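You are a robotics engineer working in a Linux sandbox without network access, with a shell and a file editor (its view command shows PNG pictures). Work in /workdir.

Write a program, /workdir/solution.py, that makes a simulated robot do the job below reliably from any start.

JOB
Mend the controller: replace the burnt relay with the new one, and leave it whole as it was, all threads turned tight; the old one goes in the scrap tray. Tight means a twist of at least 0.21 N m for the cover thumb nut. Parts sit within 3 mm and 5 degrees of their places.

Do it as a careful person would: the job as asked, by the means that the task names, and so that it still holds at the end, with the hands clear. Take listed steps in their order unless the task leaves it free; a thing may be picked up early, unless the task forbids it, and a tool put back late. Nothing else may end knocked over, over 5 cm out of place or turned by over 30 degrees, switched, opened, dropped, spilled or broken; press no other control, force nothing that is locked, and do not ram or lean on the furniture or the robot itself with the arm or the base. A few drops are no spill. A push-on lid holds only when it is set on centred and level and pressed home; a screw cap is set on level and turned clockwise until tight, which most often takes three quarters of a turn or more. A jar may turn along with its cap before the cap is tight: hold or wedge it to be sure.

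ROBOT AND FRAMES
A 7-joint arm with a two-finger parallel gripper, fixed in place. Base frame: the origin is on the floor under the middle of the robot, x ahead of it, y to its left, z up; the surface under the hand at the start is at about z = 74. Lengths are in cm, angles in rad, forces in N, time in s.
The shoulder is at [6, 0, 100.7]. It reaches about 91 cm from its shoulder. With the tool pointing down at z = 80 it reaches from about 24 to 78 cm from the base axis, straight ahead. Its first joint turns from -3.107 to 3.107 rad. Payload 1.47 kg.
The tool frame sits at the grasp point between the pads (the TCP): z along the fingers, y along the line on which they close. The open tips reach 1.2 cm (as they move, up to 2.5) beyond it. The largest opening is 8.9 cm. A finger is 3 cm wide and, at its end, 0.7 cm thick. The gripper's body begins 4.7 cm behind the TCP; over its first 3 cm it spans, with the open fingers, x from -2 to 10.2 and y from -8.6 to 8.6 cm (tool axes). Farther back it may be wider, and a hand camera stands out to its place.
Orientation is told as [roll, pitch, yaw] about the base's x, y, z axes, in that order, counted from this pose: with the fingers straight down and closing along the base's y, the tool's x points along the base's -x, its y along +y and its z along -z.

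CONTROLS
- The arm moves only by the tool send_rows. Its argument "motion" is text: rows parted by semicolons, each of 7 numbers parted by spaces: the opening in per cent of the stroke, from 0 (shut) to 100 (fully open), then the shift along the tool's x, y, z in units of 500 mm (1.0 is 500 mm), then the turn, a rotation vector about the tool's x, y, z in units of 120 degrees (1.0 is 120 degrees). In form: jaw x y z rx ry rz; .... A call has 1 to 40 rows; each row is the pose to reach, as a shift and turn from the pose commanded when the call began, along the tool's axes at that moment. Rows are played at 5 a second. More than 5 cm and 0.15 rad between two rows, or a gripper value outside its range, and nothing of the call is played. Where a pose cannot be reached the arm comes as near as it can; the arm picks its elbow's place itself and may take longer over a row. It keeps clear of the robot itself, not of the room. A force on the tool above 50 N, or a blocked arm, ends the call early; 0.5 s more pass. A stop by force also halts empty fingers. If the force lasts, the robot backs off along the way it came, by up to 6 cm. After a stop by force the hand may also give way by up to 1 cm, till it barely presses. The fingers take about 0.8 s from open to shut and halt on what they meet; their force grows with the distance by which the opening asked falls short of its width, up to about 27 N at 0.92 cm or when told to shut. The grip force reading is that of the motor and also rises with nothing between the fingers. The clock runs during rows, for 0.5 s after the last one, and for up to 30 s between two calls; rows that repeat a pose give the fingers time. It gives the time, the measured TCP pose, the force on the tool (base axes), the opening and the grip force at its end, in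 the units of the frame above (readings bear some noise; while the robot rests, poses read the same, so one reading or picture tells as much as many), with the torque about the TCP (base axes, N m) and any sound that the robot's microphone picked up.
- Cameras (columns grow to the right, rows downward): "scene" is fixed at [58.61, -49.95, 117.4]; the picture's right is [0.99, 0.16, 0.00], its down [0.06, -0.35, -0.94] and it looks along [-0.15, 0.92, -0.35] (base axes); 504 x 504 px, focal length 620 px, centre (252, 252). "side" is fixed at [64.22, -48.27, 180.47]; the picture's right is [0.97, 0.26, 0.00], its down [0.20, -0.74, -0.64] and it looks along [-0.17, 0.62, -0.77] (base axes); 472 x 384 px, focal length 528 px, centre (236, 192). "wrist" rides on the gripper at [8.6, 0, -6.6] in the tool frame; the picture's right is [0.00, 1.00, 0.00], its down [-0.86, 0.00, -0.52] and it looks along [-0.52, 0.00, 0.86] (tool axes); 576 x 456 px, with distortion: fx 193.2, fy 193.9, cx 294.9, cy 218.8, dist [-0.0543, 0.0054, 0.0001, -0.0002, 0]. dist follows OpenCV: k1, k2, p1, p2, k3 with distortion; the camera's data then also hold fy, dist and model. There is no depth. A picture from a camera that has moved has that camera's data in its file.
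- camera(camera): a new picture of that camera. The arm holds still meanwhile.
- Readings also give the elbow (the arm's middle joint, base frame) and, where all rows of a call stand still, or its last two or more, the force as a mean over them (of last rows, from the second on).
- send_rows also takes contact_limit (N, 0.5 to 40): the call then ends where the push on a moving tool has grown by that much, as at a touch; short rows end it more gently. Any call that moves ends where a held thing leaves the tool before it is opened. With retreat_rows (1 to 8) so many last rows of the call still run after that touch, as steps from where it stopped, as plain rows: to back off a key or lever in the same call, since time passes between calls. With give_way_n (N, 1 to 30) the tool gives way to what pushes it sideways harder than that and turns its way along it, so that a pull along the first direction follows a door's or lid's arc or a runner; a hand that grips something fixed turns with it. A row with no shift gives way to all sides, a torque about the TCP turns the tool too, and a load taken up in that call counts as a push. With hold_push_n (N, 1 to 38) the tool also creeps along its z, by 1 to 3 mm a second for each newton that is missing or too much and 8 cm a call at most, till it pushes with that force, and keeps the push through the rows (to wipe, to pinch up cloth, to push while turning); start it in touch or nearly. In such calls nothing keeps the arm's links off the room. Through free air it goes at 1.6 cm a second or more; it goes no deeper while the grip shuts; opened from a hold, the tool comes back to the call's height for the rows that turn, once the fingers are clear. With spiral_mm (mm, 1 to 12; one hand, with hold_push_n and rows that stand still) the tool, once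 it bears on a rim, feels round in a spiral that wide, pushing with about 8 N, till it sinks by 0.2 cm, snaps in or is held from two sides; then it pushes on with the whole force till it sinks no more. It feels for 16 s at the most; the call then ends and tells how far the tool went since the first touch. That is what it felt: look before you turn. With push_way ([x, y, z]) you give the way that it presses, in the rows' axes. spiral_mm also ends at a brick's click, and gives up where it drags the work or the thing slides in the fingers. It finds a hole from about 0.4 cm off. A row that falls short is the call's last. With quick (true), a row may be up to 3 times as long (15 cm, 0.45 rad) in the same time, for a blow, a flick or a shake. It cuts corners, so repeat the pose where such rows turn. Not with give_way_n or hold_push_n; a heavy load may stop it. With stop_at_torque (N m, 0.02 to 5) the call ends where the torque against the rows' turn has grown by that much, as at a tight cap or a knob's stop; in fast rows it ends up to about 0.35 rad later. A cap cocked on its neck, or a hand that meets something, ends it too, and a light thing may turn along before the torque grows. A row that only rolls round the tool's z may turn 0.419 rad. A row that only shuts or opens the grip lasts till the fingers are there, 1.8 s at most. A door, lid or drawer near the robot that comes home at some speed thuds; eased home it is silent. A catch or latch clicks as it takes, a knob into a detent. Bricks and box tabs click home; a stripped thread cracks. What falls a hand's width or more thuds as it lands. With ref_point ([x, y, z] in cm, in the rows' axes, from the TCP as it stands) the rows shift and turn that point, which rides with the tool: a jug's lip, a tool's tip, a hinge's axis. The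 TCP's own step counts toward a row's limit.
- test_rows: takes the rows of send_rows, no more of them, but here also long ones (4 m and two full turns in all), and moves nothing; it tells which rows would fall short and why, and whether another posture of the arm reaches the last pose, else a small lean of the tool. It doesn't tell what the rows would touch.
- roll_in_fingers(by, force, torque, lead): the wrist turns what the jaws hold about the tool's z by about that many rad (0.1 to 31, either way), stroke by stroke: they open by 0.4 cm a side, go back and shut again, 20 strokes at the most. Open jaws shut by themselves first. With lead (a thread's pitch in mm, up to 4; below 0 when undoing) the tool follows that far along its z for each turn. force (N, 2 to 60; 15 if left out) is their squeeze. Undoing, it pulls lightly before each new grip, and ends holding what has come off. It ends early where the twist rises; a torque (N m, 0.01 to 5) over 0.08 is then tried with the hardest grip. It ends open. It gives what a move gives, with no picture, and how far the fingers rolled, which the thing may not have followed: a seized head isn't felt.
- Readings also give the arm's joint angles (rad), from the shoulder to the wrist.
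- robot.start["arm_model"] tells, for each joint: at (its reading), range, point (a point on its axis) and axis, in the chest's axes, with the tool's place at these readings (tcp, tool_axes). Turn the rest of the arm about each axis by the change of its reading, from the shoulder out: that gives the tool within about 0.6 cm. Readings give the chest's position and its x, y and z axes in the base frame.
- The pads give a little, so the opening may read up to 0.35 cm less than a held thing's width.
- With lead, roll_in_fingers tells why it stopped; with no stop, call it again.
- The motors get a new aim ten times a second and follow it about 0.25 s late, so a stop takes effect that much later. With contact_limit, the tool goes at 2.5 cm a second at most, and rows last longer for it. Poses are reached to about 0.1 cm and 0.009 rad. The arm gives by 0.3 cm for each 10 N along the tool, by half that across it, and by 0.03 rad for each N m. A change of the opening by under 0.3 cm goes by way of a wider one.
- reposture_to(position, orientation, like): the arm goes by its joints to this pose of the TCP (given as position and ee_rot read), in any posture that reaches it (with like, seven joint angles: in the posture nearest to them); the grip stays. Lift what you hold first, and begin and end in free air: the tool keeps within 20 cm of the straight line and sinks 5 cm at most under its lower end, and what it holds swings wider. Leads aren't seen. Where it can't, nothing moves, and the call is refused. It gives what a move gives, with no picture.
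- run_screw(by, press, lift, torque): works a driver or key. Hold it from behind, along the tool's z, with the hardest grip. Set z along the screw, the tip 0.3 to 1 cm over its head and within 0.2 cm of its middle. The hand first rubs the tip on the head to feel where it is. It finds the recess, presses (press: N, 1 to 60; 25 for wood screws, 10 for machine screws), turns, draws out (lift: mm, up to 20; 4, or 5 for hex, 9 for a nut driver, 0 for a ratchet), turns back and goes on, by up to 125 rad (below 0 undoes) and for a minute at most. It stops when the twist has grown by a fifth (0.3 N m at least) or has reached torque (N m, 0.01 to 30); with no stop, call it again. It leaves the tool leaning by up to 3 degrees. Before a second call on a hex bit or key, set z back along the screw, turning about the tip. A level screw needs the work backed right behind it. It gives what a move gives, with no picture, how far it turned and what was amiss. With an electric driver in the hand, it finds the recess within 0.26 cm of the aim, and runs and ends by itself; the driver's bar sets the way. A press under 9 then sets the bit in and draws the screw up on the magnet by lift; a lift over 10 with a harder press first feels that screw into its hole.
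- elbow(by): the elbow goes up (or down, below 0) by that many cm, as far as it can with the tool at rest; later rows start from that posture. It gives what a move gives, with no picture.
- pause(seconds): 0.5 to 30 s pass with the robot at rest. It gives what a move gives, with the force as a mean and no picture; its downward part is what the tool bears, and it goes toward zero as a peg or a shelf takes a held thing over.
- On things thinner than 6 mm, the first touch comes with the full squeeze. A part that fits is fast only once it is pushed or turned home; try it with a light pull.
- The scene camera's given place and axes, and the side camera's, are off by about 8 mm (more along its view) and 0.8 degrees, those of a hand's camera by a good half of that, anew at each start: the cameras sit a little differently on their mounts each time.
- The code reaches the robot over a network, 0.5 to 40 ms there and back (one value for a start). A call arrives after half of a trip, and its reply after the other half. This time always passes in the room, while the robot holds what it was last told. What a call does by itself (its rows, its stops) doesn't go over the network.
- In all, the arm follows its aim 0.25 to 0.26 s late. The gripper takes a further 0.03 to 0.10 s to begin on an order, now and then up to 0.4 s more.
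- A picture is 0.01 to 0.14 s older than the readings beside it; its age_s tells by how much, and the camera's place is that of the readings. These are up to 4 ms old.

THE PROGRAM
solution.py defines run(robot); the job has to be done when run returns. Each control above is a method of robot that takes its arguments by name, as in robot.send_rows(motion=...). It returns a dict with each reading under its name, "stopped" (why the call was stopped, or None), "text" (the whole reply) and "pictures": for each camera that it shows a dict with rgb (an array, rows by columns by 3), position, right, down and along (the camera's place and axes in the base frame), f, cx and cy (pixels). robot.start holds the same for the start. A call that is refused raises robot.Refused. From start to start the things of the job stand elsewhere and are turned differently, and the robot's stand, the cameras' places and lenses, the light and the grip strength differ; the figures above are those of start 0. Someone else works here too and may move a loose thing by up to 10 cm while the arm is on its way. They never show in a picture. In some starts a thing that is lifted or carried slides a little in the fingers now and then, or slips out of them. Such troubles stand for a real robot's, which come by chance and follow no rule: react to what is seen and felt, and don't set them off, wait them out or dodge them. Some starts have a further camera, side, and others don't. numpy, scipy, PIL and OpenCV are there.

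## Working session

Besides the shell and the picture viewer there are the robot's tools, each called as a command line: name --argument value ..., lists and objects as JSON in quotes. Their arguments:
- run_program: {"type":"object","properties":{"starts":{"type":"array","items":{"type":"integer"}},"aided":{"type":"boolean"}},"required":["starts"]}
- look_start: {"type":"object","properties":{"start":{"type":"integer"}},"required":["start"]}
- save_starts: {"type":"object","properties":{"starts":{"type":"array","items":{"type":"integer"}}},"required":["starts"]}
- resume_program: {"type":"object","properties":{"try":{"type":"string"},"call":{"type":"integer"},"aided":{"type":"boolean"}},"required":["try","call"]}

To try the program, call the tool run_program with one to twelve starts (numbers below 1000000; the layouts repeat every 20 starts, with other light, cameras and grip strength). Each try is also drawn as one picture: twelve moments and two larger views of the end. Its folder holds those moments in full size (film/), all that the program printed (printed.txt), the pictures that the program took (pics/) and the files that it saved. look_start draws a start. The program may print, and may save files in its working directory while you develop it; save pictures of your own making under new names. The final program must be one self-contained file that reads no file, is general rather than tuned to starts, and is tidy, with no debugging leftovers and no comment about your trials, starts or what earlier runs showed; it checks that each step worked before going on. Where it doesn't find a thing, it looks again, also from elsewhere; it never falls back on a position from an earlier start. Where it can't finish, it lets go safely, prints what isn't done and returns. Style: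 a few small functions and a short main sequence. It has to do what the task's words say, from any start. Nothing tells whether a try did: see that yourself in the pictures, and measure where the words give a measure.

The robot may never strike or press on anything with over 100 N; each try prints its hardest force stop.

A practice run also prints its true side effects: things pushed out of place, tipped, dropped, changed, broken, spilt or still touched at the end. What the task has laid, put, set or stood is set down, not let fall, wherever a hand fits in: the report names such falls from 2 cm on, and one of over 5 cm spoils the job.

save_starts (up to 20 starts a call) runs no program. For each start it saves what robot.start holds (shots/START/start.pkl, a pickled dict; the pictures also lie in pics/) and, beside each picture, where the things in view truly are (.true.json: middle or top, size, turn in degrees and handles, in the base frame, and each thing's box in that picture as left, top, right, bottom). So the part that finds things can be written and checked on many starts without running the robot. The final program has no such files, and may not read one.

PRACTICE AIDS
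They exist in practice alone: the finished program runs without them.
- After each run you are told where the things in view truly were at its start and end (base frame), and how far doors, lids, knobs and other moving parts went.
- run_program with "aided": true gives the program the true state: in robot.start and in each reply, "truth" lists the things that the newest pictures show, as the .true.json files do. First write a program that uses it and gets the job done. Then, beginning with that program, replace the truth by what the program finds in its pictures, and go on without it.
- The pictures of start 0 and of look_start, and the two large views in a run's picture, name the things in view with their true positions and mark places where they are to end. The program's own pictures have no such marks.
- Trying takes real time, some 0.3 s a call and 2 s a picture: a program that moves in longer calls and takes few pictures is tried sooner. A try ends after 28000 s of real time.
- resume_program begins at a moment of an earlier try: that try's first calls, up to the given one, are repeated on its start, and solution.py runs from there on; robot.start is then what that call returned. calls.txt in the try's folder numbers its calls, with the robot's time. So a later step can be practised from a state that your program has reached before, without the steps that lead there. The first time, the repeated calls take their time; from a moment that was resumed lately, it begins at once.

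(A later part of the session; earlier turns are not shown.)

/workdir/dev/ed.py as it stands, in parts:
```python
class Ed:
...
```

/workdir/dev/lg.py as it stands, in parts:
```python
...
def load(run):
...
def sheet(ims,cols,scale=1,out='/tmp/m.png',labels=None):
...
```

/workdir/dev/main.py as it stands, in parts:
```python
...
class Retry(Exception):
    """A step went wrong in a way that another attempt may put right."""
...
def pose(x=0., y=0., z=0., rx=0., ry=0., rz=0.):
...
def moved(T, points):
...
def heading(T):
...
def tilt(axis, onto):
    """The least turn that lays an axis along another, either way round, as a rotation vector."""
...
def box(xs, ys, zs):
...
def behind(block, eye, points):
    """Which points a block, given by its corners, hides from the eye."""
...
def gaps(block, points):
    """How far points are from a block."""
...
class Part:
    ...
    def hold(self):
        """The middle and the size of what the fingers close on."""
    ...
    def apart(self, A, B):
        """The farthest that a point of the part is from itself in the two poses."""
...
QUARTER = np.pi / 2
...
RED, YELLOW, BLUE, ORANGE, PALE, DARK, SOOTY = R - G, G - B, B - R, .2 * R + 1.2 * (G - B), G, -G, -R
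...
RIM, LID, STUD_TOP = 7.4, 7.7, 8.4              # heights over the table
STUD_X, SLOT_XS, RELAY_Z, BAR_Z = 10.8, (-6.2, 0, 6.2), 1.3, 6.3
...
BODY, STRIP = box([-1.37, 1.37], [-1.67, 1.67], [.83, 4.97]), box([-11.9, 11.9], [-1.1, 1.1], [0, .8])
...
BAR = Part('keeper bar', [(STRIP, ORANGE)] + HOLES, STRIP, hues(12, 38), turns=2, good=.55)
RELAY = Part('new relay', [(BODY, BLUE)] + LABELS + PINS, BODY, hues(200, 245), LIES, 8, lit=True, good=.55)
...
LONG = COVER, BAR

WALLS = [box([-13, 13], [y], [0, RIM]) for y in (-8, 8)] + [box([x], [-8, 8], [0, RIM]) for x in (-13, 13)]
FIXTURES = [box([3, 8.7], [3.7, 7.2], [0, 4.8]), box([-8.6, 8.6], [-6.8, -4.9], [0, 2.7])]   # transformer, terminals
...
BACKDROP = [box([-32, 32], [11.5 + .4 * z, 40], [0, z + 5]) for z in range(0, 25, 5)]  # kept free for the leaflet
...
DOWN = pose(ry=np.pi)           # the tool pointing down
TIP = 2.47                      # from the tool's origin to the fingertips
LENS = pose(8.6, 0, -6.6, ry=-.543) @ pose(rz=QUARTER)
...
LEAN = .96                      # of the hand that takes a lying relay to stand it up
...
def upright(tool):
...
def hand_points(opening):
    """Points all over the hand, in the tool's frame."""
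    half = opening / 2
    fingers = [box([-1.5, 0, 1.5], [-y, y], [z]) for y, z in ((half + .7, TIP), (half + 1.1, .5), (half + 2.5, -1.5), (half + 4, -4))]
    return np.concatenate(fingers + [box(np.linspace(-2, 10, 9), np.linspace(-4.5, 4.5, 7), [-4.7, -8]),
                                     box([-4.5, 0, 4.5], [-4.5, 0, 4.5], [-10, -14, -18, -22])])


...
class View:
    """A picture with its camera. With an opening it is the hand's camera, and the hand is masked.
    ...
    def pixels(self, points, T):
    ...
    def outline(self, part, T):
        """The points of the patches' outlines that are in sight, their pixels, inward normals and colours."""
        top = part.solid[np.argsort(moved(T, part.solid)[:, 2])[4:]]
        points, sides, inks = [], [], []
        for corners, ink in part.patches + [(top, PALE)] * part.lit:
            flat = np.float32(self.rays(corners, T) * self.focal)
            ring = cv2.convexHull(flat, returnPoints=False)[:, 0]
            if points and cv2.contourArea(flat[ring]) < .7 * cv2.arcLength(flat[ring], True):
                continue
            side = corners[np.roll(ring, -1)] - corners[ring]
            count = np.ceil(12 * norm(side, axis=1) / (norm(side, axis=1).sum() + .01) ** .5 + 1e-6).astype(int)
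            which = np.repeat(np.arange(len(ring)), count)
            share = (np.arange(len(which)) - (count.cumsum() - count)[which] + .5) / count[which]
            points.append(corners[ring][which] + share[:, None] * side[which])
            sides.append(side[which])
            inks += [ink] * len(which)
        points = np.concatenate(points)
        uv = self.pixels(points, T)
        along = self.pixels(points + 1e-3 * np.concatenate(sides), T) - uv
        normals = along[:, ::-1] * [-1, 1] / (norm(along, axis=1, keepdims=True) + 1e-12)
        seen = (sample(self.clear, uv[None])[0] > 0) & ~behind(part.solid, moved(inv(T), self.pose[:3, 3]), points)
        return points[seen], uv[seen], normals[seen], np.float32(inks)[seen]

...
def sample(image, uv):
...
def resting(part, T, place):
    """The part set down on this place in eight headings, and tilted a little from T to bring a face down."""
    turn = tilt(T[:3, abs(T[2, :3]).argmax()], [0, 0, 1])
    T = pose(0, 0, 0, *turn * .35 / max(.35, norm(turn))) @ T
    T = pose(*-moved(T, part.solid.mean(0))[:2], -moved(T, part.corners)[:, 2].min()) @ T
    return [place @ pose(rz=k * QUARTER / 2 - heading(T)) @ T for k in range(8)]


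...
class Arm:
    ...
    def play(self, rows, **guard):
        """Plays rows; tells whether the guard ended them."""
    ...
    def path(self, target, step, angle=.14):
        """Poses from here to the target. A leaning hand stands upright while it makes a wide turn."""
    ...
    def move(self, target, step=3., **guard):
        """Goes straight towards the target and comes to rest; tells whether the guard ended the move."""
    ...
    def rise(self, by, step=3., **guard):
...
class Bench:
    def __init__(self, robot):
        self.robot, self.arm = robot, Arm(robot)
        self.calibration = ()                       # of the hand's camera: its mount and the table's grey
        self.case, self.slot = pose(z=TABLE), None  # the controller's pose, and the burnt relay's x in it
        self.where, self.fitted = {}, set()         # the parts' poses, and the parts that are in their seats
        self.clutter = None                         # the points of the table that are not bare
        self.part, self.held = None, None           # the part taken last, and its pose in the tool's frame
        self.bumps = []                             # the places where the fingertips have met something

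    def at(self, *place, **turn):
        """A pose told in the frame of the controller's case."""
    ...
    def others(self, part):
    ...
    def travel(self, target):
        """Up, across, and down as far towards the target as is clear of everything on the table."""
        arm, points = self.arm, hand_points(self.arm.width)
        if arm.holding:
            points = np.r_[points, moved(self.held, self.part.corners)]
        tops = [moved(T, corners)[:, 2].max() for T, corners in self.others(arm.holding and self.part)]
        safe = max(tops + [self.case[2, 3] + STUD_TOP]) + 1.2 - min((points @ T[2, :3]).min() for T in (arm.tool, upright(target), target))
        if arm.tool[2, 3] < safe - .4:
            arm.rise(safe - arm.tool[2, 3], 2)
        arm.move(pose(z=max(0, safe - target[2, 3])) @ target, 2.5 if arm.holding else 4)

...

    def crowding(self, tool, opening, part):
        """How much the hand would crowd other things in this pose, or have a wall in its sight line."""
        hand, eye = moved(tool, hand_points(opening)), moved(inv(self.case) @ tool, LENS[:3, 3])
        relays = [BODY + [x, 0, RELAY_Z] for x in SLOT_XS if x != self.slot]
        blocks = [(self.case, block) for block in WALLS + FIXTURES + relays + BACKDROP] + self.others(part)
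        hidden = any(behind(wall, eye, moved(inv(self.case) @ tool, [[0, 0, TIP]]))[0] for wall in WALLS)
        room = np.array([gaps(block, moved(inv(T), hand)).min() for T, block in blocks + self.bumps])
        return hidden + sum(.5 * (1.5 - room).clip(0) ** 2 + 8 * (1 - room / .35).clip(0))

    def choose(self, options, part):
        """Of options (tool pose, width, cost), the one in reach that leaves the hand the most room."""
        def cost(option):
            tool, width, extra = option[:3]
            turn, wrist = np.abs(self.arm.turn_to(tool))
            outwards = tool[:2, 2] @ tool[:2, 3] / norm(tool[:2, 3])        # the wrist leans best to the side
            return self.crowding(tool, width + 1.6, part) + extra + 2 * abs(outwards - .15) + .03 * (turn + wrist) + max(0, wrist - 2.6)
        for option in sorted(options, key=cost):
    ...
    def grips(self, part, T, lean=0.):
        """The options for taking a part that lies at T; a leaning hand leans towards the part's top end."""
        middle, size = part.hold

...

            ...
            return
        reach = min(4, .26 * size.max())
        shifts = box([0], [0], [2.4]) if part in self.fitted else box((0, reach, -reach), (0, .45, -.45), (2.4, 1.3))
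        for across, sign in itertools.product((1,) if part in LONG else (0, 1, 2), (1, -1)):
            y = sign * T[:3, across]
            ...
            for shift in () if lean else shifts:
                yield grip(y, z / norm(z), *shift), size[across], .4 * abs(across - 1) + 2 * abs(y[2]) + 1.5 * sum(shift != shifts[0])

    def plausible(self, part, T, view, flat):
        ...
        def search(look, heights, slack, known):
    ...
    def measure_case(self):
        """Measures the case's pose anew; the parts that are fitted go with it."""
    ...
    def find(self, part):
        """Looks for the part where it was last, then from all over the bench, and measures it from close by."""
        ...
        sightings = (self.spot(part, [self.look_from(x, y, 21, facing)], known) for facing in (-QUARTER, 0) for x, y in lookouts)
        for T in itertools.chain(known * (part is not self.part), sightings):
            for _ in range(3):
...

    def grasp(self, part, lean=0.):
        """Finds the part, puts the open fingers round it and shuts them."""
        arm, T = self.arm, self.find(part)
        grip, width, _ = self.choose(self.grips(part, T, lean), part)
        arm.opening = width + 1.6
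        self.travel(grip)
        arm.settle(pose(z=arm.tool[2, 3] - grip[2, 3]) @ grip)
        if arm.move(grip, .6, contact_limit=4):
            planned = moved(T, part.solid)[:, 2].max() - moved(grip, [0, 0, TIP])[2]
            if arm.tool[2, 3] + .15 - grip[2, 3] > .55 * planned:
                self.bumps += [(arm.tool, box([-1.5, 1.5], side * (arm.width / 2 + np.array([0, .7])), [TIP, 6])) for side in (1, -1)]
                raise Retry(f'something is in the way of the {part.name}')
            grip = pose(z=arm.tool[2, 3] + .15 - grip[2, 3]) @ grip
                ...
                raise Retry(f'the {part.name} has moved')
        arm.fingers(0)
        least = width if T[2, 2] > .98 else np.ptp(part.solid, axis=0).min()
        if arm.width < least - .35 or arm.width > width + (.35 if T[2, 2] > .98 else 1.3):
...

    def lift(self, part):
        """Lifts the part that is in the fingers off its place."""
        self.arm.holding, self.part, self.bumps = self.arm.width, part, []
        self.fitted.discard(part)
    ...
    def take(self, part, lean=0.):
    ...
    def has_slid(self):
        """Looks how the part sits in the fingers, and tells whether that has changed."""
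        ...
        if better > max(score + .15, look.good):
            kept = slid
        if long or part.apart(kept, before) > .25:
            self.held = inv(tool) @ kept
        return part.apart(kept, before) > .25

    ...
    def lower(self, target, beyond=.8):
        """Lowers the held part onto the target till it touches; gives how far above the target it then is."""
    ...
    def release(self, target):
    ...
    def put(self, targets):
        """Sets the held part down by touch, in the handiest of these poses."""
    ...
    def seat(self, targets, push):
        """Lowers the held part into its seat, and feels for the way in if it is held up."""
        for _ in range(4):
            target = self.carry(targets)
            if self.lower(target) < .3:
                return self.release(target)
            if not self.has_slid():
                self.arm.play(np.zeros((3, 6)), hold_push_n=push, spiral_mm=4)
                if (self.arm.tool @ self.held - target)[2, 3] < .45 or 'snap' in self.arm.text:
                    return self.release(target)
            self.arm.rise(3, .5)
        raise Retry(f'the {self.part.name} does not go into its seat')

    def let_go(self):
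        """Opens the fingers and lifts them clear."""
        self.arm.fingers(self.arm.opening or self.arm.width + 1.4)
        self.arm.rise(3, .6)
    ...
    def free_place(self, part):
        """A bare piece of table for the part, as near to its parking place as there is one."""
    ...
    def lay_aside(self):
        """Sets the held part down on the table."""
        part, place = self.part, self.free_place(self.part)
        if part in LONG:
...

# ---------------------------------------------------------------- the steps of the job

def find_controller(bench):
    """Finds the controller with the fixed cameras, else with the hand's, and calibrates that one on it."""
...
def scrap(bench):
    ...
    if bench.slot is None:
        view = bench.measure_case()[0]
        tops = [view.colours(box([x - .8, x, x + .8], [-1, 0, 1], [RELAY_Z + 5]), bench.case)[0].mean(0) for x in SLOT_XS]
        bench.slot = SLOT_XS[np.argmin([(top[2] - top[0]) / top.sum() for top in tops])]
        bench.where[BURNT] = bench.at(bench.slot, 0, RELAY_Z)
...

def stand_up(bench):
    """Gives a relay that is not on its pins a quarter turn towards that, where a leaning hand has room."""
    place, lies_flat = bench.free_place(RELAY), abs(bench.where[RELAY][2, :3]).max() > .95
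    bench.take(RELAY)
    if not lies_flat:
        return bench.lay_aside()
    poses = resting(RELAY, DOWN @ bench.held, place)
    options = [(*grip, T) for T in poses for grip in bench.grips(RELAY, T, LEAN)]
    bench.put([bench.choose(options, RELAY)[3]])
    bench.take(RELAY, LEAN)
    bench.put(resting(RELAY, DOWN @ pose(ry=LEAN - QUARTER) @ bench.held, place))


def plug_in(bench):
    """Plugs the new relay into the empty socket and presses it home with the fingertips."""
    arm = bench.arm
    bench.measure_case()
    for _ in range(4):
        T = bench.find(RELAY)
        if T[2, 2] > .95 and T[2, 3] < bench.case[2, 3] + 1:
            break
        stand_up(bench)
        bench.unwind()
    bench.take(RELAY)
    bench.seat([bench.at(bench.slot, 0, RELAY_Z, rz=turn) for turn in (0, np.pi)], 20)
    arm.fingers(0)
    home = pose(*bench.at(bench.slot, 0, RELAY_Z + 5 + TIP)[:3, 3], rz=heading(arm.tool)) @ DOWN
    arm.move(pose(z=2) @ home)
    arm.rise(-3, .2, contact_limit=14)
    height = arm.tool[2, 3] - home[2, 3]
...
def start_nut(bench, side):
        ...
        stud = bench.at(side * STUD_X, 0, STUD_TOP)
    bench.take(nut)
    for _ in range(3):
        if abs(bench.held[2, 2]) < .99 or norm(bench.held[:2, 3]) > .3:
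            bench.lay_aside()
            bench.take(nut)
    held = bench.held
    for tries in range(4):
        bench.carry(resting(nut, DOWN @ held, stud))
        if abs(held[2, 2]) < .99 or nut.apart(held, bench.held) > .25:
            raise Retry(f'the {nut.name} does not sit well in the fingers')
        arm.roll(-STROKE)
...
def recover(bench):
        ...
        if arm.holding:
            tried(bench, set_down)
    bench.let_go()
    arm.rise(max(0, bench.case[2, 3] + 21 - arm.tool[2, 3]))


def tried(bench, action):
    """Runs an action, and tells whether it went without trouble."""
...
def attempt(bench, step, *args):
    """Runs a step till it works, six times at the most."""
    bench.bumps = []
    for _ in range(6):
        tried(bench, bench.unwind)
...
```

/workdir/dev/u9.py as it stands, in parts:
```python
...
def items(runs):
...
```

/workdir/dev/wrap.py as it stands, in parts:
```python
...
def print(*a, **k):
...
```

```bash
cd /workdir/dev; export OMP_NUM_THREADS=1; cat > hand.py <<'E'
from show import *
out=pickle.load(open('../runs/018_start0/hand.pkl','rb')); ims=[]
for k,(T,w,p) in enumerate(out):
    v=View(p); v.rgb=np.float32(p['rgb'])
    a,z=np.meshgrid(np.arange(-12,12,.04),np.arange(-16,5,.04))
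    pts=np.c_[0*a.ravel(),a.ravel(),z.ravel()] if k<5 else np.c_[a.ravel()+2,0*a.ravel(),z.ravel()]
    uv=v.pixels(pts,T).reshape(*a.shape,2)
    im=255*(sample(v.rgb,uv)/255)**.6
    im=np.uint8(im)
    for i in range(-12,12,2): cv2.line(im,(int((i+12)/.04),0),(int((i+12)/.04),600),(0,160,0),1); cv2.putText(im,str(i+2*(k==5)),(int((i+12)/.04)+2,520),0,.4,(255,0,0))
    for i in range(-16,5,2): cv2.line(im,(0,int((i+16)/.04)),(600,int((i+16)/.04)),(0,160,0),1); cv2.putText(im,str(i),(2,int((i+16)/.04)),0,.4,(255,0,0))
    for q in hand_points(w): cv2.circle(im,(int(((q[1] if k<5 else q[0]-2)+12)/.04),int((q[2]+16)/.04)),2,(255,0,255),-1)
    ims.append(im)
sheet(ims,3,1)
E
python hand.py && echo ok
```

```text
ok
```

View /tmp/m.png

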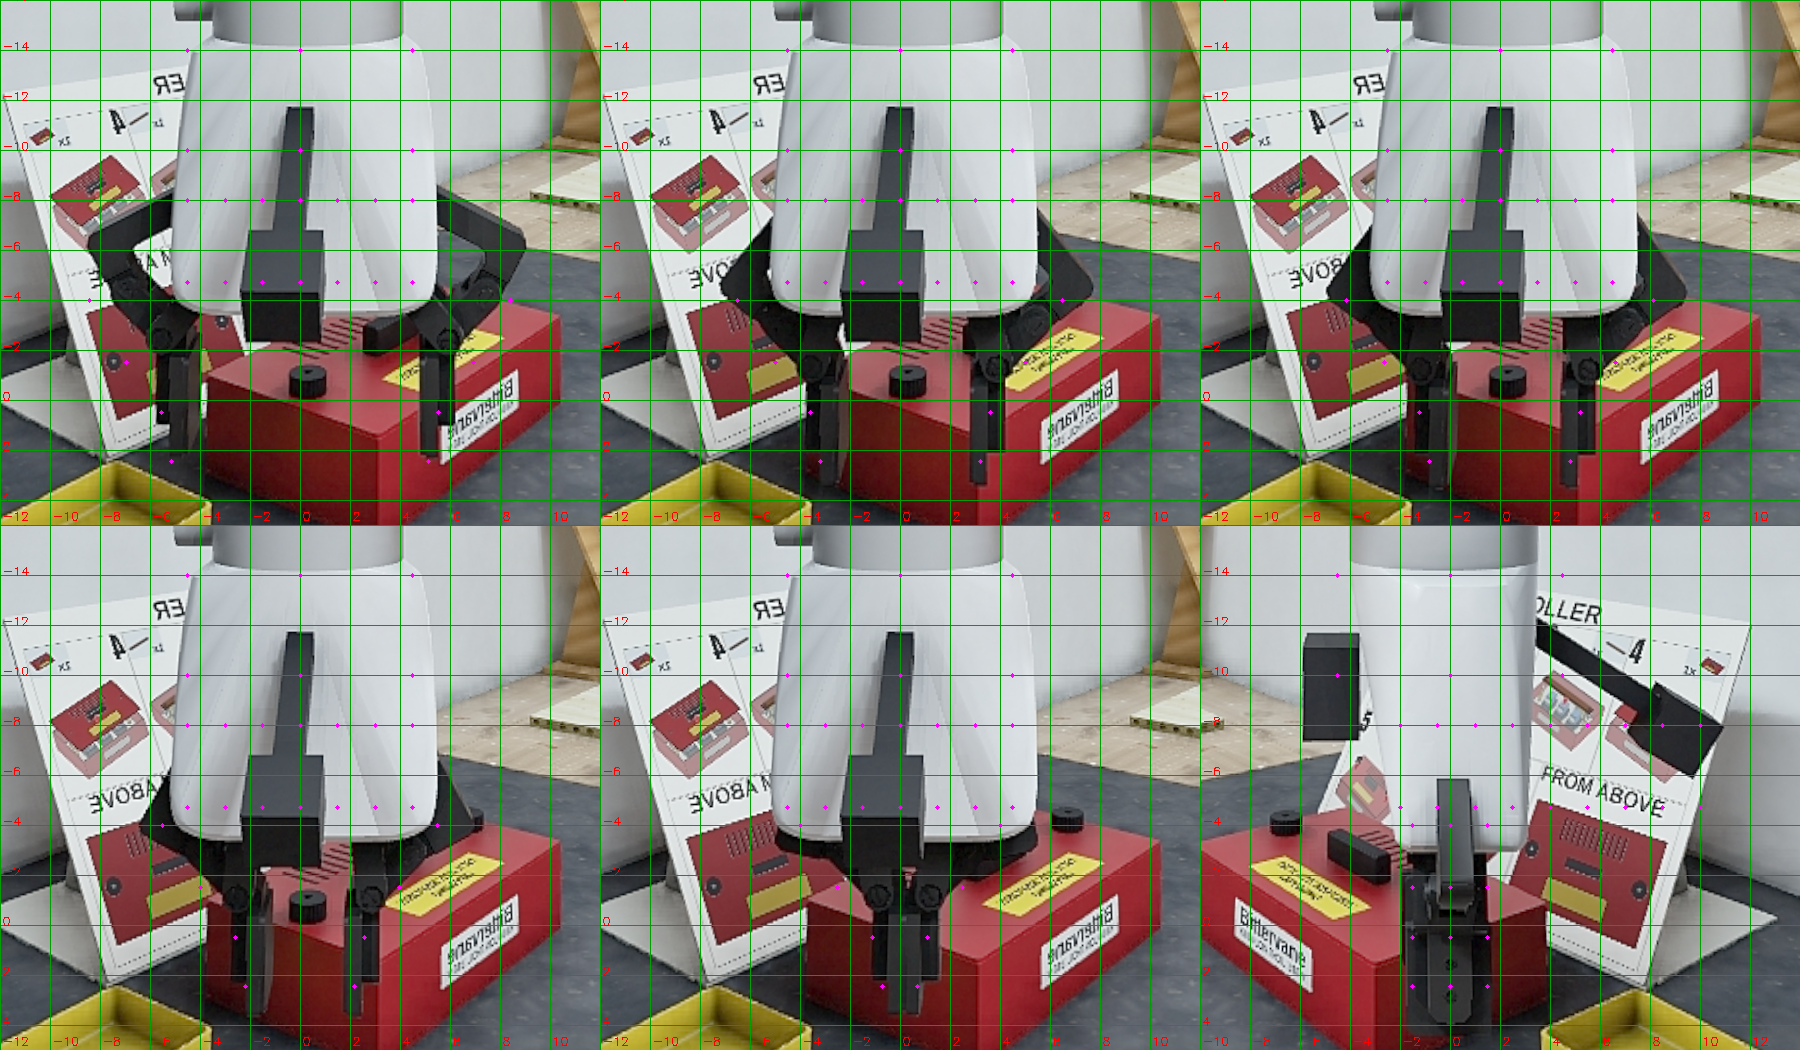

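```bash
cd /workdir/runs; python - <<'E'
import glob,re,collections
import numpy as np
D=collections.defaultdict(list)
for f in sorted(glob.glob('01[3-7]_*/trace.txt')):
    step=''
    for l in open(f):
        if '=====' in l and 'OK' not in l: step=l.split('=====')[1].split('ERR')[0].strip()
        m=re.search(r'has_slid (\w+) \[([\d. ]+)\] (.*) held.*?(ERR \[(.*?)\]|no truth)',l)
        if m and m[5]:
            s=[float(x) for x in m[2].split()]; err=np.linalg.norm([float(x) for x in m[5].split()])
            D[m[3].replace('left ','').replace('right ','')].append((max(s),s[0],err,f[:11],m[1]))
        m=re.search(r'\* lower ([-\d.]+)',l)
        if m and step.startswith(('plug','put_back')): D['lower '+step].append(float(m[1]))
for k,v in D.items():
    if k.startswith('lower'): print(k,sorted(v)); continue
    v.sort(); print(k,len(v),'median',np.median([x[0] for x in v]),[(a,b,round(e,1),f[1:3]+f[9:],s[0]) for a,b,e,f,s in v[:9]])
    print('   big err',[(a,b,round(e,1),f[1:3]+f[9:],s[0]) for a,b,e,f,s in v if e>.45])
E
grep -h -A1 "lower 0.[5-9]" 017_start{2,3,4,5}/trace.txt | head -3; grep -h "seat  {'hold_push_n': 20" 01[57]*/trace.txt | cut -c1-330 | head -30
```

```text
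thumb nut 182 median 0.65 [(0.31, 0.27, np.float64(0.1), '138/', 'F'), (0.34, 0.27, np.float64(0.1), '138/', 'F'), (0.34, 0.3, np.float64(0.1), '136/', 'F'), (0.36, 0.22, np.float64(0.1), '1316', 'F'), (0.36, 0.31, np.float64(0.2), '1313', 'F'), (0.36, 0.32, np.float64(0.1), '1313', 'F'), (0.38, 0.25, np.float64(0.1), '136/', 'F'), (0.38, 0.35, np.float64(0.1), '1313', 'F'), (0.39, 0.3, np.float64(0.1), '137/', 'F')]
   big err [(0.41, 0.37, np.float64(0.5), '148/', 'F'), (0.52, 0.08, np.float64(0.6), '135/', 'T'), (0.54, 0.53, np.float64(0.6), '135/', 'F'), (0.59, 0.47, np.float64(0.5), '148/', 'F'), (0.6, 0.58, np.float64(0.6), '135/', 'F'), (0.69, 0.45, np.float64(0.5), '148/', 'T'), (0.69, 0.52, np.float64(0.5), '148/', 'T'), (0.7, 0.7, np.float64(0.5), '148/', 'F')]
cover 87 median 0.95 [(0.89, 0.89, np.float64(0.0), '138/', 'F'), (0.89, 0.89, np.float64(0.1), '1614', 'F'), (0.89, 0.89, np.float64(0.1), '158/', 'F'), (0.89, 0.89, np.float64(0.1), '148/', 'F'), (0.9, 0.89, np.float64(0.1), '1514', 'F'), (0.9, 0.9, np.float64(0.1), '1514', 'F'), (0.91, 0.91, np.float64(0.1), '1418', 'F'), (0.92, 0.91, np.float64(0.0), '1518', 'F'), (0.92, 0.91, np.float64(0.1), '1718', 'F')]
   big err []
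keeper bar 105 median 0.76 [(0.5, 0.5, np.float64(0.1), '1614', 'F'), (0.55, 0.5, np.float64(0.1), '1514', 'F'), (0.57, 0.57, np.float64(0.1), '1717', 'F'), (0.59, 0.59, np.float64(0.1), '169/', 'F'), (0.6, 0.58, np.float64(0.1), '1716', 'F'), (0.6, 0.6, np.float64(0.1), '1611', 'F'), (0.61, 0.6, np.float64(0.1), '148/', 'F'), (0.61, 0.6, np.float64(0.1), '139/', 'F'), (0.61, 0.6, np.float64(0.1), '158/', 'F')]
   big err [(0.68, 0.17, np.float64(1.5), '170/', 'T')]
burnt relay 108 median 0.685 [(0.3, 0.16, np.float64(0.6), '163/', 'F'), (0.39, 0.23, np.float64(0.6), '163/', 'F'), (0.42, 0.18, np.float64(0.5), '148/', 'F'), (0.42, 0.36, np.float64(1.8), '148/', 'F'), (0.47, 0.19, np.float64(1.8), '148/', 'T'), (0.48, 0.41, np.float64(1.8), '148/', 'F'), (0.49, 0.43, np.float64(0.0), '1717', 'F'), (0.5, 0.5, np.float64(0.1), '171/', 'F'), (0.52, 0.37, np.float64(0.1), '1716', 'F')]
   big err [(0.3, 0.16, np.float64(0.6), '163/', 'F'), (0.39, 0.23, np.float64(0.6), '163/', 'F'), (0.42, 0.18, np.float64(0.5), '148/', 'F'), (0.42, 0.36, np.float64(1.8), '148/', 'F'), (0.47, 0.19, np.float64(1.8), '148/', 'T'), (0.48, 0.41, np.float64(1.8), '148/', 'F'), (0.54, 0.42, np.float64(0.6), '1418', 'F'), (0.57, 0.46, np.float64(1.0), '1418', 'F'), (0.59, 0.4, np.float64(1.2), '1418', 'T'), (0.59, 0.44, np.float64(0.6), '1418', 'F'), (0.59, 0.59, np.float64(0.9), '1418', 'F'), (0.61, 0.2, np.float64(1.3), '1418', 'T'), (0.61, 0.59, np.float64(1.0), '1418', 'F'), (0.62, 0.55, np.float64(1.1), '1418', 'F'), (0.63, 0.59, np.float64(1.0), '1418', 'F'), (0.63, 0.63, np.float64(1.0), '158/', 'F'), (0.64, 0.56, np.float64(1.0), '1418', 'F'), (0.66, 0.27, np.float64(1.0), '158/', 'T'), (0.66, 0.49, np.float64(1.1), '1418', 'T'), (0.67, 0.49, np.float64(0.9), '1418', 'T'), (0.67, 0.49, np.float64(1.0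), '1418', 'T'), (0.68, 0.62, np.float64(1.0), '158/', 'F'), (0.69, 0.63, np.float64(0.9), '1418', 'F'), (0.71, 0.44, np.float64(1.0), '1418', 'T'), (0.71, 0.71, np.float64(0.9), '1418', 'F'), (0.72, 0.55, np.float64(0.9), '1418', 'T'), (0.72, 0.71, np.float64(0.5), '1518', 'F'), (0.74, 0.58, np.float64(0.9), '1418', 'T')]
new relay 82 median 0.76 [(0.52, 0.22, np.float64(3.5), '170/', 'F'), (0.54, 0.18, np.float64(3.6), '170/', 'F'), (0.59, 0.57, np.float64(0.1), '136/', 'F'), (0.6, 0.53, np.float64(0.1), '176/', 'F'), (0.6, 0.56, np.float64(0.0), '156/', 'F'), (0.63, 0.62, np.float64(0.1), '176/', 'F'), (0.63, 0.63, np.float64(0.1), '1718', 'F'), (0.64, 0.26, np.float64(0.0), '176/', 'T'), (0.66, 0.37, np.float64(0.1), '1717', 'T')]
   big err [(0.52, 0.22, np.float64(3.5), '170/', 'F'), (0.54, 0.18, np.float64(3.6), '170/', 'F')]
lower plug_in [] [-0.05, -0.04, -0.01, 0.0, 0.01, 0.01, 0.03, 0.58, 0.59, 0.59, 0.62, 0.63, 0.63, 0.66, 0.66, 0.7, 0.75, 0.77, 0.77, 0.77, 0.77, 0.78, 0.78, 0.78, 0.79, 0.8, 0.84, 6.03]
lower put_back ['keeper bar', 6.3] [0.0, 0.01, 0.01, 0.01, 0.02, 0.02, 0.03, 0.05, 0.06, 0.07, 0.08, 0.08, 0.08, 0.09, 0.75, 0.78, 0.8, 0.81, 0.88, 1.08, 1.09, 1.19, 1.37, 1.96, 1.99]
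lower put_back ['cover', 7.4] [-0.06, -0.05, -0.05, -0.05, -0.04, -0.04, -0.03, -0.03, -0.03, -0.03, -0.02, -0.01, -0.01, -0.01, -0.0, -0.0, 0.01, 0.04, 0.88]
  454.0 * lower 0.84 cpu 0.0
  454.0    PIC 47 plug_in>seat>has_slid>look
--
  490.6    seat  {'hold_push_n': 20, 'spiral_mm': 4} [ 0.09 -0.02  6.37  0.01 -0.    3.14] F [-0.3, -0.3, 0.6] Mz 0.03 w 3.42 q [ 0.11 -0.04  0.68  1.61] ['the tool went since the first touch: [0.01, 0.02, -0.57]', 'heard: snap', 'stopped in row 3: it sank and bears again, or is held from two sides; the commanded pose i']
  449.0    seat  {'hold_push_n': 20, 'spiral_mm': 4} [-0.11 -0.    6.32 -0.   -0.   -0.  ] F [0.0, -0.9, 0.6] Mz 0.01 w 3.42 q [ 0.53 -0.3   0.71 -1.25] ['the tool went since the first touch: [-0.02, 0.05, -0.59]', 'heard: snap', 'stopped in row 3: it sank and bears again, or is held from two sides; the commanded pose i']
  637.7    seat  {'hold_push_n': 20, 'spiral_mm': 4} [ 0.09  0.03  6.28 -0.01 -0.01 -3.14] F [-1.2, 0.1, -0.9] Mz -0.01 w 3.4 q [ 0.76 -0.46  0.76  1.79] ['the tool went since the first touch: [0.02, -0.01, -0.58]', 'heard: snap', 'stopped in row 3: it sank and bears again, or is held from two sides; the commanded pose i']
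  467.4    seat  {'hold_push_n': 20, 'spiral_mm': 4} [ 0.02  0.    6.29 -0.   -0.   -3.14] F [-0.2, 0.1, 0.6] Mz -0.03 w 3.41 q [2.37 0.32 0.64 1.34] ['the tool went since the first touch: [-0.03, -0.01, -0.59]', 'heard: snap', 'stopped in row 3: it sank and bears again, or is held from two sides; the commanded pose i']
  453.8    seat  {'hold_push_n': 20, 'spiral_mm': 4} [-0.05  0.07  6.31  0.   -0.01 -3.14] F [-0.3, -0.3, 0.2] Mz -0.05 w 3.39 q [ 0.38 -0.22  0.72  1.93] ['the tool went since the first touch: [-0.02, 0.01, -0.61]', 'heard: snap', 'stopped in row 3: it sank and bears again, or is held from two sides; the commanded pose i']
  490.9    seat  {'hold_push_n': 20, 'spiral_mm': 4} [-0.11  0.03  6.2  -0.01  0.02  3.14] F [-0.9, 0.2, 1.3] Mz 0.02 w 3.42 q [ 0.85 -0.38  0.68  1.86] ['the tool went since the first touch: [0.01, 0.02, -0.56]', 'heard: snap', 'stopped in row 3: it sank and bears again, or is held from two sides; the commanded pose i']
  633.8    seat  {'hold_push_n': 20, 'spiral_mm': 4} [-0.03 -0.17  6.31  0.   -0.07  3.14] F [0.2, -1.2, 0.8] Mz 0.05 w 3.41 q [ 0.1  -0.06  0.69  1.53] ['the tool went since the first touch: [-0.16, -0.1, -0.57]', 'heard: snap', 'stopped in row 3: it sank and bears again, or is held from two sides; the commanded pose i']
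  983.0    seat  {'hold_push_n': 20, 'spiral_mm': 4} [ 0.03  0.06  6.35 -0.   -0.   -0.  ] F [0.1, 1.0, 0.6] Mz -0.11 w 3.4 q [ 0.14 -0.09  0.76 -1.59] ['the tool went since the first touch: [-0.01, -0.01, -0.61]', 'heard: snap', 'stopped in row 3: it sank and bears again, or is held from two sides; the commanded pose i']
  466.8    seat  {'hold_push_n': 20, 'spiral_mm': 4} [-0.05  0.09  6.29  0.    0.    3.14] F [0.8, -0.4, 0.6] Mz 0.01 w 3.4 q [ 0.31 -0.16  0.69  1.8 ] ['the tool went since the first touch: [-0.01, 0.04, -0.58]', 'heard: snap', 'stopped in row 3: it sank and bears again, or is held from two sides; the commanded pose i']
  536.0    seat  {'hold_push_n': 20, 'spiral_mm': 4} [-0.03  0.09  6.34 -0.01 -0.    0.  ] F [0.0, 0.4, 0.2] Mz -0.02 w 3.4 q [ 0.15 -0.11  0.88 -1.41] ['the tool went since the first touch: [0.02, 0.04, -0.59]', 'heard: snap', 'stopped in row 3: it sank and bears again, or is held from two sides; the commanded pose i']
  520.1    seat  {'hold_push_n': 20, 'spiral_mm': 4} [-0.02  0.06  6.4   0.02 -0.   -3.14] F [-1.1, 0.5, 0.5] Mz 0.06 w 3.39 q [ 0.73 -0.47  0.76  1.71] ['the tool went since the first touch: [-0.04, 0.03, -0.54]', 'heard: snap', 'stopped in row 3: it sank and bears again, or is held from two sides; the commanded pose i']
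  453.6    seat  {'hold_push_n': 20, 'spiral_mm': 4} [-2.23  0.25  5.82  0.   -0.12 -0.02] F [-1.1, -1.0, 1.8] Mz 0.0 w 3.41 q [ 0.42 -0.45  0.82 -1.16] ['the tool went since the first touch: [-1.45, 1.49, -6.17]', 'stopped in row 3: it sank and bears again, or is held from two sides; the commanded pose i']
  481.5    seat  {'hold_push_n': 20, 'spiral_mm': 4} [-0.01  0.01  6.53 -0.   -0.    0.  ] F [-1.1, -0.6, 1.7] Mz -0.05 w 3.42 q [ 0.64 -0.25  0.65 -1.26] ['the tool went since the first touch: [0.01, 0.04, -0.62]', 'heard: snap', 'stopped in row 3: it sank and bears again, or is held from two sides; the commanded pose i']
  577.8    seat  {'hold_push_n': 20, 'spiral_mm': 4} [ 0.08 -0.01  6.41 -0.   -0.02  3.14] F [1.0, 0.0, -0.2] Mz 0.0 w 3.38 q [ 0.04 -0.02  0.74  1.5 ] ['the tool went since the first touch: [0.01, -0.08, -0.55]', 'heard: snap', 'stopped in row 3: it sank and bears again, or is held from two sides; the commanded pose i']
  457.7    seat  {'hold_push_n': 20, 'spiral_mm': 4} [-0.    0.02  6.35  0.    0.    3.14] F [-1.4, 0.0, 0.7] Mz 0.07 w 3.39 q [ 0.52 -0.29  0.71  1.89] ['the tool went since the first touch: [0.02, -0.03, -0.6]', 'heard: snap', 'stopped in row 3: it sank and bears again, or is held from two sides; the commanded pose i']
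  465.4    seat  {'hold_push_n': 20, 'spiral_mm': 4} [-0.04 -0.01  6.37  0.   -0.01  0.  ] F [-1.0, -0.1, 0.6] Mz -0.07 w 3.39 q [ 0.32 -0.18  0.7  -1.33] ['the tool went since the first touch: [-0.07, 0.0, -0.56]', 'heard: snap', 'stopped in row 3: it sank and bears again, or is held from two sides; the commanded pose i']
  477.6    seat  {'hold_push_n': 20, 'spiral_mm': 4} [-0.04  0.11  6.39  0.01 -0.02 -3.14] F [-0.9, 0.8, 0.5] Mz 0.0 w 3.4 q [ 0.21 -0.15  0.79  1.77] ['the tool went since the first touch: [0.02, 0.08, -0.58]', 'heard: snap', 'stopped in row 3: it sank and bears again, or is held from two sides; the commanded pose i']
  459.4    seat  {'hold_push_n': 20, 'spiral_mm': 4} [-0.03 -0.06  6.32 -0.   -0.05  3.14] F [0.3, 0.7, -0.7] Mz -0.01 w 3.39 q [ 0.36 -0.2   0.65  1.83] ['the tool went since the first touch: [0.05, -0.28, -0.62]', 'heard: snap', 'stopped in row 3: it sank and bears again, or is held from two sides; the commanded pose i']
  485.4    seat  {'hold_push_n': 20, 'spiral_mm': 4} [-0.23  0.17  8.32 -0.   -0.03 -0.  ] F [-0.1, -0.6, 0.9] Mz 0.05 w 3.38 q [ 0.07 -0.09  0.92 -1.41] ['the tool went since the first touch: [-0.1, 0.19, -0.58]', 'heard: snap', 'stopped in row 3: it sank and bears again, or is held from two sides; the commanded pose i']
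  440.2    seat  {'hold_push_n': 20, 'spiral_mm': 4} [-0.02  0.04  6.34 -0.   -0.01 -3.14] F [0.0, 0.1, -0.5] Mz -0.04 w 3.4 q [ 0.35 -0.18  0.7   1.71] ['the tool went since the first touch: [0.01, 0.01, -0.63]', 'heard: snap', 'stopped in row 3: it sank and bears again, or is held from two sides; the commanded pose i']
```

```bash
cd /workdir/runs; grep -H "\* \(find\|confirm\).* nut.*tilt [0-9]*/\(1[0-9][0-9]\|[5-9][0-9]\)" 01[3-7]*/trace.txt | cut -c1-190; sed -n '677,760p' 017_start3/trace.txt | grep "\* \|!!\|roll_in" | cut -c1-200; python - <<'E'
import sys; sys.path.insert(0,'/workdir/dev')
from lg import *
for r in ('017_start3','017_start5','015_start1'):
    L=load(r); print(r,[t for t in L[-1]['truth'] if 'nut' in t['name']])
E
```

```text
017_start3/trace.txt:  754.1 * find right thumb nut [ -1.54 -11.18   1.38   0.15   2.15   2.15] ERR [ 0.03  0.02 -0.02] yaw 0.4 tilt 90/90 cpu 2.2
  773.7 !! Trouble: it slipped out of the fingers
  785.7 * measure_case ERR [-0.07  0.01  0.03] yaw 0.27 cpu 0.2
  789.1 * spot right thumb nut [ -4.95 -16.5    0.    -0.    -0.    -2.43] ERR [-0.05  0.05  0.  ] yaw 1.8 tilt 0/0 cpu 0.2
  794.2 * spot right thumb nut [ -4.94 -16.6    0.    -0.    -0.    -2.46] ERR [-0.05 -0.06  0.  ] yaw 0.2 tilt 0/0 cpu 0.3
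  794.2 * find right thumb nut [ -4.94 -16.6    0.    -0.    -0.    -2.46] ERR [-0.05 -0.06  0.  ] yaw 0.2 tilt 0/0 cpu 0.9
  807.6 * grasp right thumb nut held [-0.01  0.   -2.63  0.   -0.   -2.29] cpu 1.3
  814.7 * has_slid False [0.42 0.71] right thumb nut held [-0.01  0.   -2.63  0.   -0.   -2.29] ERR [ 0.05  0.05 -0.2 ] yaw 2.3 tilt 0/0 cpu 0.2
  821.1 * lower -0.26 cpu 0.0
  902.8     roll_in_fingers {'by': 6, 'lead': 1, 'torque': 0.3} [10.89 -0.03 10.19  0.   -0.   -2.8 ] F [-0.4, -0.3, 0.5] Mz 0.0 w 4.25 q [-0.27  0.1   0.79  1.04] ['fingers rolled: 2.443', 'strokes: 
  908.2 * confirm True right thumb nut [10.94 -0.01  7.7   0.    0.   -0.09] ERR [ 0.06  0.06 -0.  ] yaw -70.1 tilt 0/0 cpu 0.1
017_start3 [{'name': 'cover thumb nut', 'centre': [29.6, 46.5, 82.4], 'size': [2.8, 2.8, 1.4], 'yaw': -52.0, 'tilt': 0, 'foot_top_z': [81.7, 83.1]}, {'name': 'cover thumb nut', 'centre': [44.8, 31.3, 82.4], 'size': [2.8, 2.8, 1.4], 'yaw': -160.0, 'tilt': 0, 'foot_top_z': [81.7, 83.1]}]
017_start5 [{'name': 'cover thumb nut', 'centre': [29.5, 46.5, 82.4], 'size': [2.8, 2.8, 1.4], 'yaw': -29.0, 'tilt': 0, 'foot_top_z': [81.7, 83.1]}, {'name': 'cover thumb nut', 'centre': [44.8, 31.2, 82.4], 'size': [2.8, 2.8, 1.4], 'yaw': -26.0, 'tilt': 0, 'foot_top_z': [81.7, 83.1]}]
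015_start1 [{'name': 'cover thumb nut', 'centre': [33.1, 43.0, 82.4], 'size': [2.8, 2.8, 1.4], 'yaw': 12.0, 'tilt': 0, 'foot_top_z': [81.7, 83.1]}, {'name': 'cover thumb nut', 'centre': [48.4, 27.7, 82.4], 'size': [2.8, 2.8, 1.4], 'yaw': 28.0, 'tilt': 0, 'foot_top_z': [81.7, 83.1]}]
```

```bash
cd /workdir/dev; cp main.py main_v4.py; cat > e8.py <<'E'
from ed import Ed
sub=Ed()
# hand and walls
sub('''    fingers = [box([-1.5, 0, 1.5], [-y, y], [z]) for y, z in ((half + .7, TIP), (half + 1.1, .5), (half + 2.5, -1.5), (half + 4, -4))]
    return np.concatenate(fingers + [box(np.linspace(-2, 10, 9), np.linspace(-4.5, 4.5, 7), [-4.7, -8]),
                                     box([-4.5, 0, 4.5], [-4.5, 0, 4.5], [-10, -14, -18, -22])])
''','''    zs = np.linspace(-4.3 - .45 * half, TIP, 13)
    ys = np.interp(zs, [zs[0], -2.3, -1.4, 1.1, 1.3], half + np.array([5.3 - .15 * half, 1.9, 1.3, 1.3, .7]))
    fingers = [box(np.linspace(-1.5, 1.5, 6), [-y, y], [z]) for y, z in [(half, TIP), *zip(ys, zs)]]
    body, camera = box(np.linspace(-2.6, 2.6, 5), np.linspace(-5.2, 5.2, 9), [-4.4]), box([6.6, 8.5, 10.4], [-1.5, 0, 1.5], [-6.6, -10])
    return np.concatenate(fingers + [body, camera, box([-6, -3, 0, 4], [-5, -2.5, 0, 2.5, 5], [-8.5, -12, -16, -22])])
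''')
sub("WALLS = [box([-13, 13], [y], [0, RIM]) for y in (-8, 8)] + [box([x], [-8, 8], [0, RIM]) for x in (-13, 13)]",
    "WALLS = [box([-13, 13], [y, .95 * y], [0, RIM]) for y in (-8, 8)] + [box([x, .97 * x], [-8, 8], [0, RIM]) for x in (-13, 13)]")
# lit face
sub('''        points, sides, inks = [], [], []
        for corners, ink in part.patches + [(top, PALE)] * part.lit:''','''        points, sides, inks = [], [], []
        for corners, ink in part.patches + [(top, PALE)] * (part.lit and bool(abs(T[2, :3]).max() > .94)):''')
# resting
sub('''    turn = tilt(T[:3, abs(T[2, :3]).argmax()], [0, 0, 1])
    T = pose(0, 0, 0, *turn * .35 / max(.35, norm(turn))) @ T
''','''    axis, most = (abs(T[2, :3]).argmax(), .35) if part.turns else (2, .7)       # a nut on its edge has to topple
    turn = tilt(T[:3, axis], [0, 0, 1])
    T = pose(0, 0, 0, *turn * most / max(most, norm(turn))) @ T
''')
# travel clearance
sub('''        safe = max(tops + [self.case[2, 3] + STUD_TOP]) + 1.2 - min((points @ T[2, :3]).min() for T in (arm.tool, upright(target), target))
''','''        spare = 2.4 if arm.holding and self.part is not BAR else 1.2        # a held part may slide down
        safe = max(tops + [self.case[2, 3] + STUD_TOP]) + spare - min((points @ T[2, :3]).min() for T in (arm.tool, upright(target), target))
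''')
# crowding
sub('''    def crowding(self, tool, opening, part):
        """How much the hand would crowd other things in this pose, or have a wall in its sight line."""
        hand, eye = moved(tool, hand_points(opening)), moved(inv(self.case) @ tool, LENS[:3, 3])
        relays = [BODY + [x, 0, RELAY_Z] for x in SLOT_XS if x != self.slot]
        blocks = [(self.case, block) for block in WALLS + FIXTURES + relays + BACKDROP] + self.others(part)
        hidden = any(behind(wall, eye, moved(inv(self.case) @ tool, [[0, 0, TIP]]))[0] for wall in WALLS)
        room = np.array([gaps(block, moved(inv(T), hand)).min() for T, block in blocks + self.bumps])
        return hidden + sum(.5 * (1.5 - room).clip(0) ** 2 + 8 * (1 - room / .35).clip(0))
''','''    def crowding(self, points, part):
        """How much these points would crowd the things around the part."""
        relays = [BODY + [x, 0, RELAY_Z] for x in SLOT_XS if x != self.slot]
        local = moved(inv(self.case), points)
        room = [gaps(block, local).min() for block in WALLS + FIXTURES + relays + BACKDROP]
        room = np.array(room + [gaps(block, moved(inv(T), points)).min() for T, block in self.others(part) + self.failed])
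        return sum(.5 * (1.5 - room).clip(0) ** 2 + 8 * (1 - room / .35).clip(0))

    def cramped(self, tool, width, part):
        """How cramped the hand is in this pose, with its fingers round the part; a wall in its sight line counts too."""
        eye, tip = moved(inv(self.case) @ tool, [LENS[:3, 3], [0, 0, TIP]])
        return self.crowding(moved(tool, hand_points(width + 1.6)), part) + any(behind(wall, eye, tip[None])[0] for wall in WALLS)
''')
sub("self.crowding(tool, width + 1.6, part) + extra","self.cramped(tool, width, part) + extra")
sub("        self.bumps = []                             # the places where the fingertips have met something",
    "        self.failed = []                            # where the fingertips were to go in the grips that failed")
# grips
sub('''        reach = min(4, .26 * size.max())
        shifts = box([0], [0], [2.4]) if part in self.fitted else box((0, reach, -reach), (0, .45, -.45), (2.4, 1.3))
''','''        alongs = size.max() * np.array([0, .17, -.17, .33, -.33])
        shifts = box([0], [0], [2.4]) if part in self.fitted else box(alongs, (0, .45, -.45), (2.4, 1.3))
''')
sub('''                yield grip(y, z / norm(z), *shift), size[across], .4 * abs(across - 1) + 2 * abs(y[2]) + 1.5 * sum(shift != shifts[0])
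''','''                oddness = .4 * abs(across - 1) + 2 * abs(y[2]) + 1.2 * sum(shift != shifts[0]) + 3 * abs(shift[0]) / size.max()
                yield grip(y, z / norm(z), *shift), size[across], oddness
''')
# find
sub("for T in itertools.chain(known * (part is not self.part), sightings):","for T in itertools.chain(known, sightings):")
# grasp
sub('''        arm, T = self.arm, self.find(part)
        grip, width, _ = self.choose(self.grips(part, T, lean), part)
        arm.opening = width + 1.6
''','''        if len(self.failed) >= 4 and part not in self.fitted:
            self.drag(part)
        arm, T = self.arm, self.find(part)
        grip, width, _ = self.choose(self.grips(part, T, lean), part)
        arm.opening = width + 1.6
        self.failed += [(grip, box([-1, 1], [side * arm.opening / 2], [1, 3])) for side in (1.1, -1.1)]
''')
sub('''            planned = moved(T, part.solid)[:, 2].max() - moved(grip, [0, 0, TIP])[2]
            if arm.tool[2, 3] + .15 - grip[2, 3] > .55 * planned:
                self.bumps += [(arm.tool, box([-1.5, 1.5], side * (arm.width / 2 + np.array([0, .7])), [TIP, 6])) for side in (1, -1)]
''','''            depth = TIP - moved(inv(grip) @ T, part.solid)[:, 2].min()
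            if arm.tool[2, 3] + .15 - grip[2, 3] > .55 * depth:
''')
sub('''    def lift(self, part):''','''    def drag(self, part):
        """Presses on a part that the fingers get no hold of, and drags it to where they have more room."""
        arm, T, options = self.arm, self.find(part), []
        self.failed, points = [], moved(T, box(*np.linspace(part.solid.min(0), part.solid.max(0), 5).T))
        top = pose(*points[points[:, 2] > points[:, 2].max() - .8].mean(0) + [0, 0, TIP], rz=heading(self.case))
        for angle in np.arange(8) * QUARTER / 2:
            way = self.at(rz=angle)[:3, 0]
            cost = min(self.cramped(tool, width, part) + extra for tool, width, extra in self.grips(part, pose(*2.5 * way) @ T))
            cost += self.crowding(points + way, part) + self.crowding(points + 2.5 * way, part)
            options += [(top @ pose(rz=k * QUARTER) @ DOWN, -1.6, cost, way) for k in range(4)]
        tool, _, _, way = self.choose(options, part)
        arm.fingers(0)
        self.travel(tool)
        if arm.move(pose(z=-1.5) @ tool, .6, contact_limit=3):
            arm.play(np.outer(np.linspace(0, 2.5, 11), [*way @ arm.tool[:3, :3], 0, 0, 0]), hold_push_n=4, give_way_n=8)
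        self.let_go()

    def lift(self, part):''')
sub("self.arm.holding, self.part, self.bumps = self.arm.width, part, []","self.arm.holding, self.part, self.failed = self.arm.width, part, []")
sub("    bench.bumps = []\n    for _ in range(6):","    bench.failed = []\n    for _ in range(14):")
sub("Runs a step till it works, six times at the most.","Runs a step till it works, 14 times at the most.")
# has_slid
sub('''            kept = slid
        if long''','''            kept = slid
        elif clear and score < .33:
            raise Retry(f'the {part.name} has swung round in the fingers')
        if long''')
# seat
sub('''            if self.lower(target) < .3:
                return self.release(target)
            if not self.has_slid():
                self.arm.play(np.zeros((3, 6)), hold_push_n=push, spiral_mm=4)
                if (self.arm.tool @ self.held - target)[2, 3] < .45 or 'snap' in self.arm.text:
                    return self.release(target)
            self.arm.rise(3, .5)
        raise''','''            if self.lower(target) < .3:
                return self.release(target)
            self.has_slid()
            *aside, height = (arm.tool @ self.held - target)[:3, 3]
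            if norm(aside) < .5 and height < 2.3:
                arm.play(np.zeros((3, 6)), hold_push_n=push, spiral_mm=4)
                if norm((arm.tool @ self.held - target)[:3, 3]) < .5 or 'snap' in arm.text:
                    return self.release(target)
            if arm.rise(3, .5, contact_limit=12):       # it has jammed: pulling on would drag the case along
                self.release(arm.tool @ self.held)
                break
        raise''')
sub('''and feels for the way in if it is held up."""
        for _ in range(4):''','''and feels for the way in if it is held up."""
        arm = self.arm
        for _ in range(4):''')
# lay_aside
s=sub.text if hasattr(sub,'text') else open('main.py').read()
a=s.index("        part, place = self.part, self.free_place(self.part)"); b=s.index("\n\n# ---------------------------------------------------------------- the steps")
sub(s[a:b],'''        place = self.free_place(self.part)
        self.put([place] if self.part in LONG else resting(self.part, DOWN @ self.held, place))
''')
# steps
s=open('main.py').read()
a=s.index("def stand_up(bench):"); b=s.index("    bench.seat([bench.at(bench.slot")
sub(s[a:b],'''def stand_up(bench):
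    """Gives the held relay a quarter turn towards standing on its pins, where a leaning hand has room."""
    place = bench.free_place(RELAY)
    options = [(*grip, T) for T in resting(RELAY, DOWN @ bench.held, place) for grip in bench.grips(RELAY, T, LEAN)]
    bench.put([bench.choose(options, RELAY)[3]])
    bench.take(RELAY, LEAN)
    bench.put(resting(RELAY, DOWN @ pose(ry=LEAN - QUARTER) @ bench.held, place))


def take_squarely(bench, part):
    """Takes a part; till it stands upright in the middle of the fingers, it is set down and taken again."""
    for _ in range(6):
        bench.take(part)
        up, aside = -bench.held[2, :3], moved(bench.held, part.hold[0])[0] - 1.5 * (part is BAR)
        if up[2] > .99 and abs(aside) < (1 if part.turns else .3):
            return
        if part is RELAY and up[2] < .5 and abs(up).max() > .95:
            stand_up(bench)
        else:
            bench.lay_aside()
    raise Retry(f'the {part.name} does not sit well in the fingers')


def plug_in(bench):
    """Plugs the new relay into the empty socket and presses it home with the fingertips."""
    arm = bench.arm
    bench.measure_case()
    take_squarely(bench, RELAY)
''')
sub("    arm.fingers(0)\n    home =","    arm.fingers(1)\n    home =")
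sub('''    bench.measure_case()
    bench.take(part)
    bench.seat''','''    bench.measure_case()
    take_squarely(bench, part)
    bench.seat''')
sub('''    bench.take(nut)
    for _ in range(3):
        if abs(bench.held[2, 2]) < .99 or norm(bench.held[:2, 3]) > .3:
            bench.lay_aside()
            bench.take(nut)
''','''    take_squarely(bench, nut)
''')
sub("        if abs(held[2, 2]) < .99 or nut.apart(held, bench.held) > .25:\n            raise Retry(f'the {nut.name} does not sit well in the fingers')",
    "        if nut.apart(held, bench.held) > .25:\n            raise Retry(f'the {nut.name} has slid in the fingers')")
sub('''            tried(bench, set_down)
    bench.let_go()
''','''            tried(bench, set_down)
    if bench.part:                              # it will be sought under the hand first
        T = arm.tool @ bench.held
        bench.where[bench.part], bench.part = pose(z=bench.case[2, 3] - moved(T, bench.part.corners)[:, 2].min()) @ T, None
    bench.let_go()
''')
sub("# the part taken last, and its pose in the tool's frame","# the part that was taken, and its pose in the tool's frame")
E
cat ed.py; python e8.py; sed -i 's/b\.bumps/b.failed/' show.py; grep -n "bumps\|tip_over" main.py wrap.py; wc -l main.py
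```

```text
class Ed:
    def __init__(s,f='/workdir/dev/main.py'): s.f=f; s.s=open(f).read()
    def __call__(s,a,b):
        assert s.s.count(a)==1,(s.s.count(a),a)
        s.s=s.s.replace(a,b); open(s.f,'w').write(s.s)
1107 main.py
```

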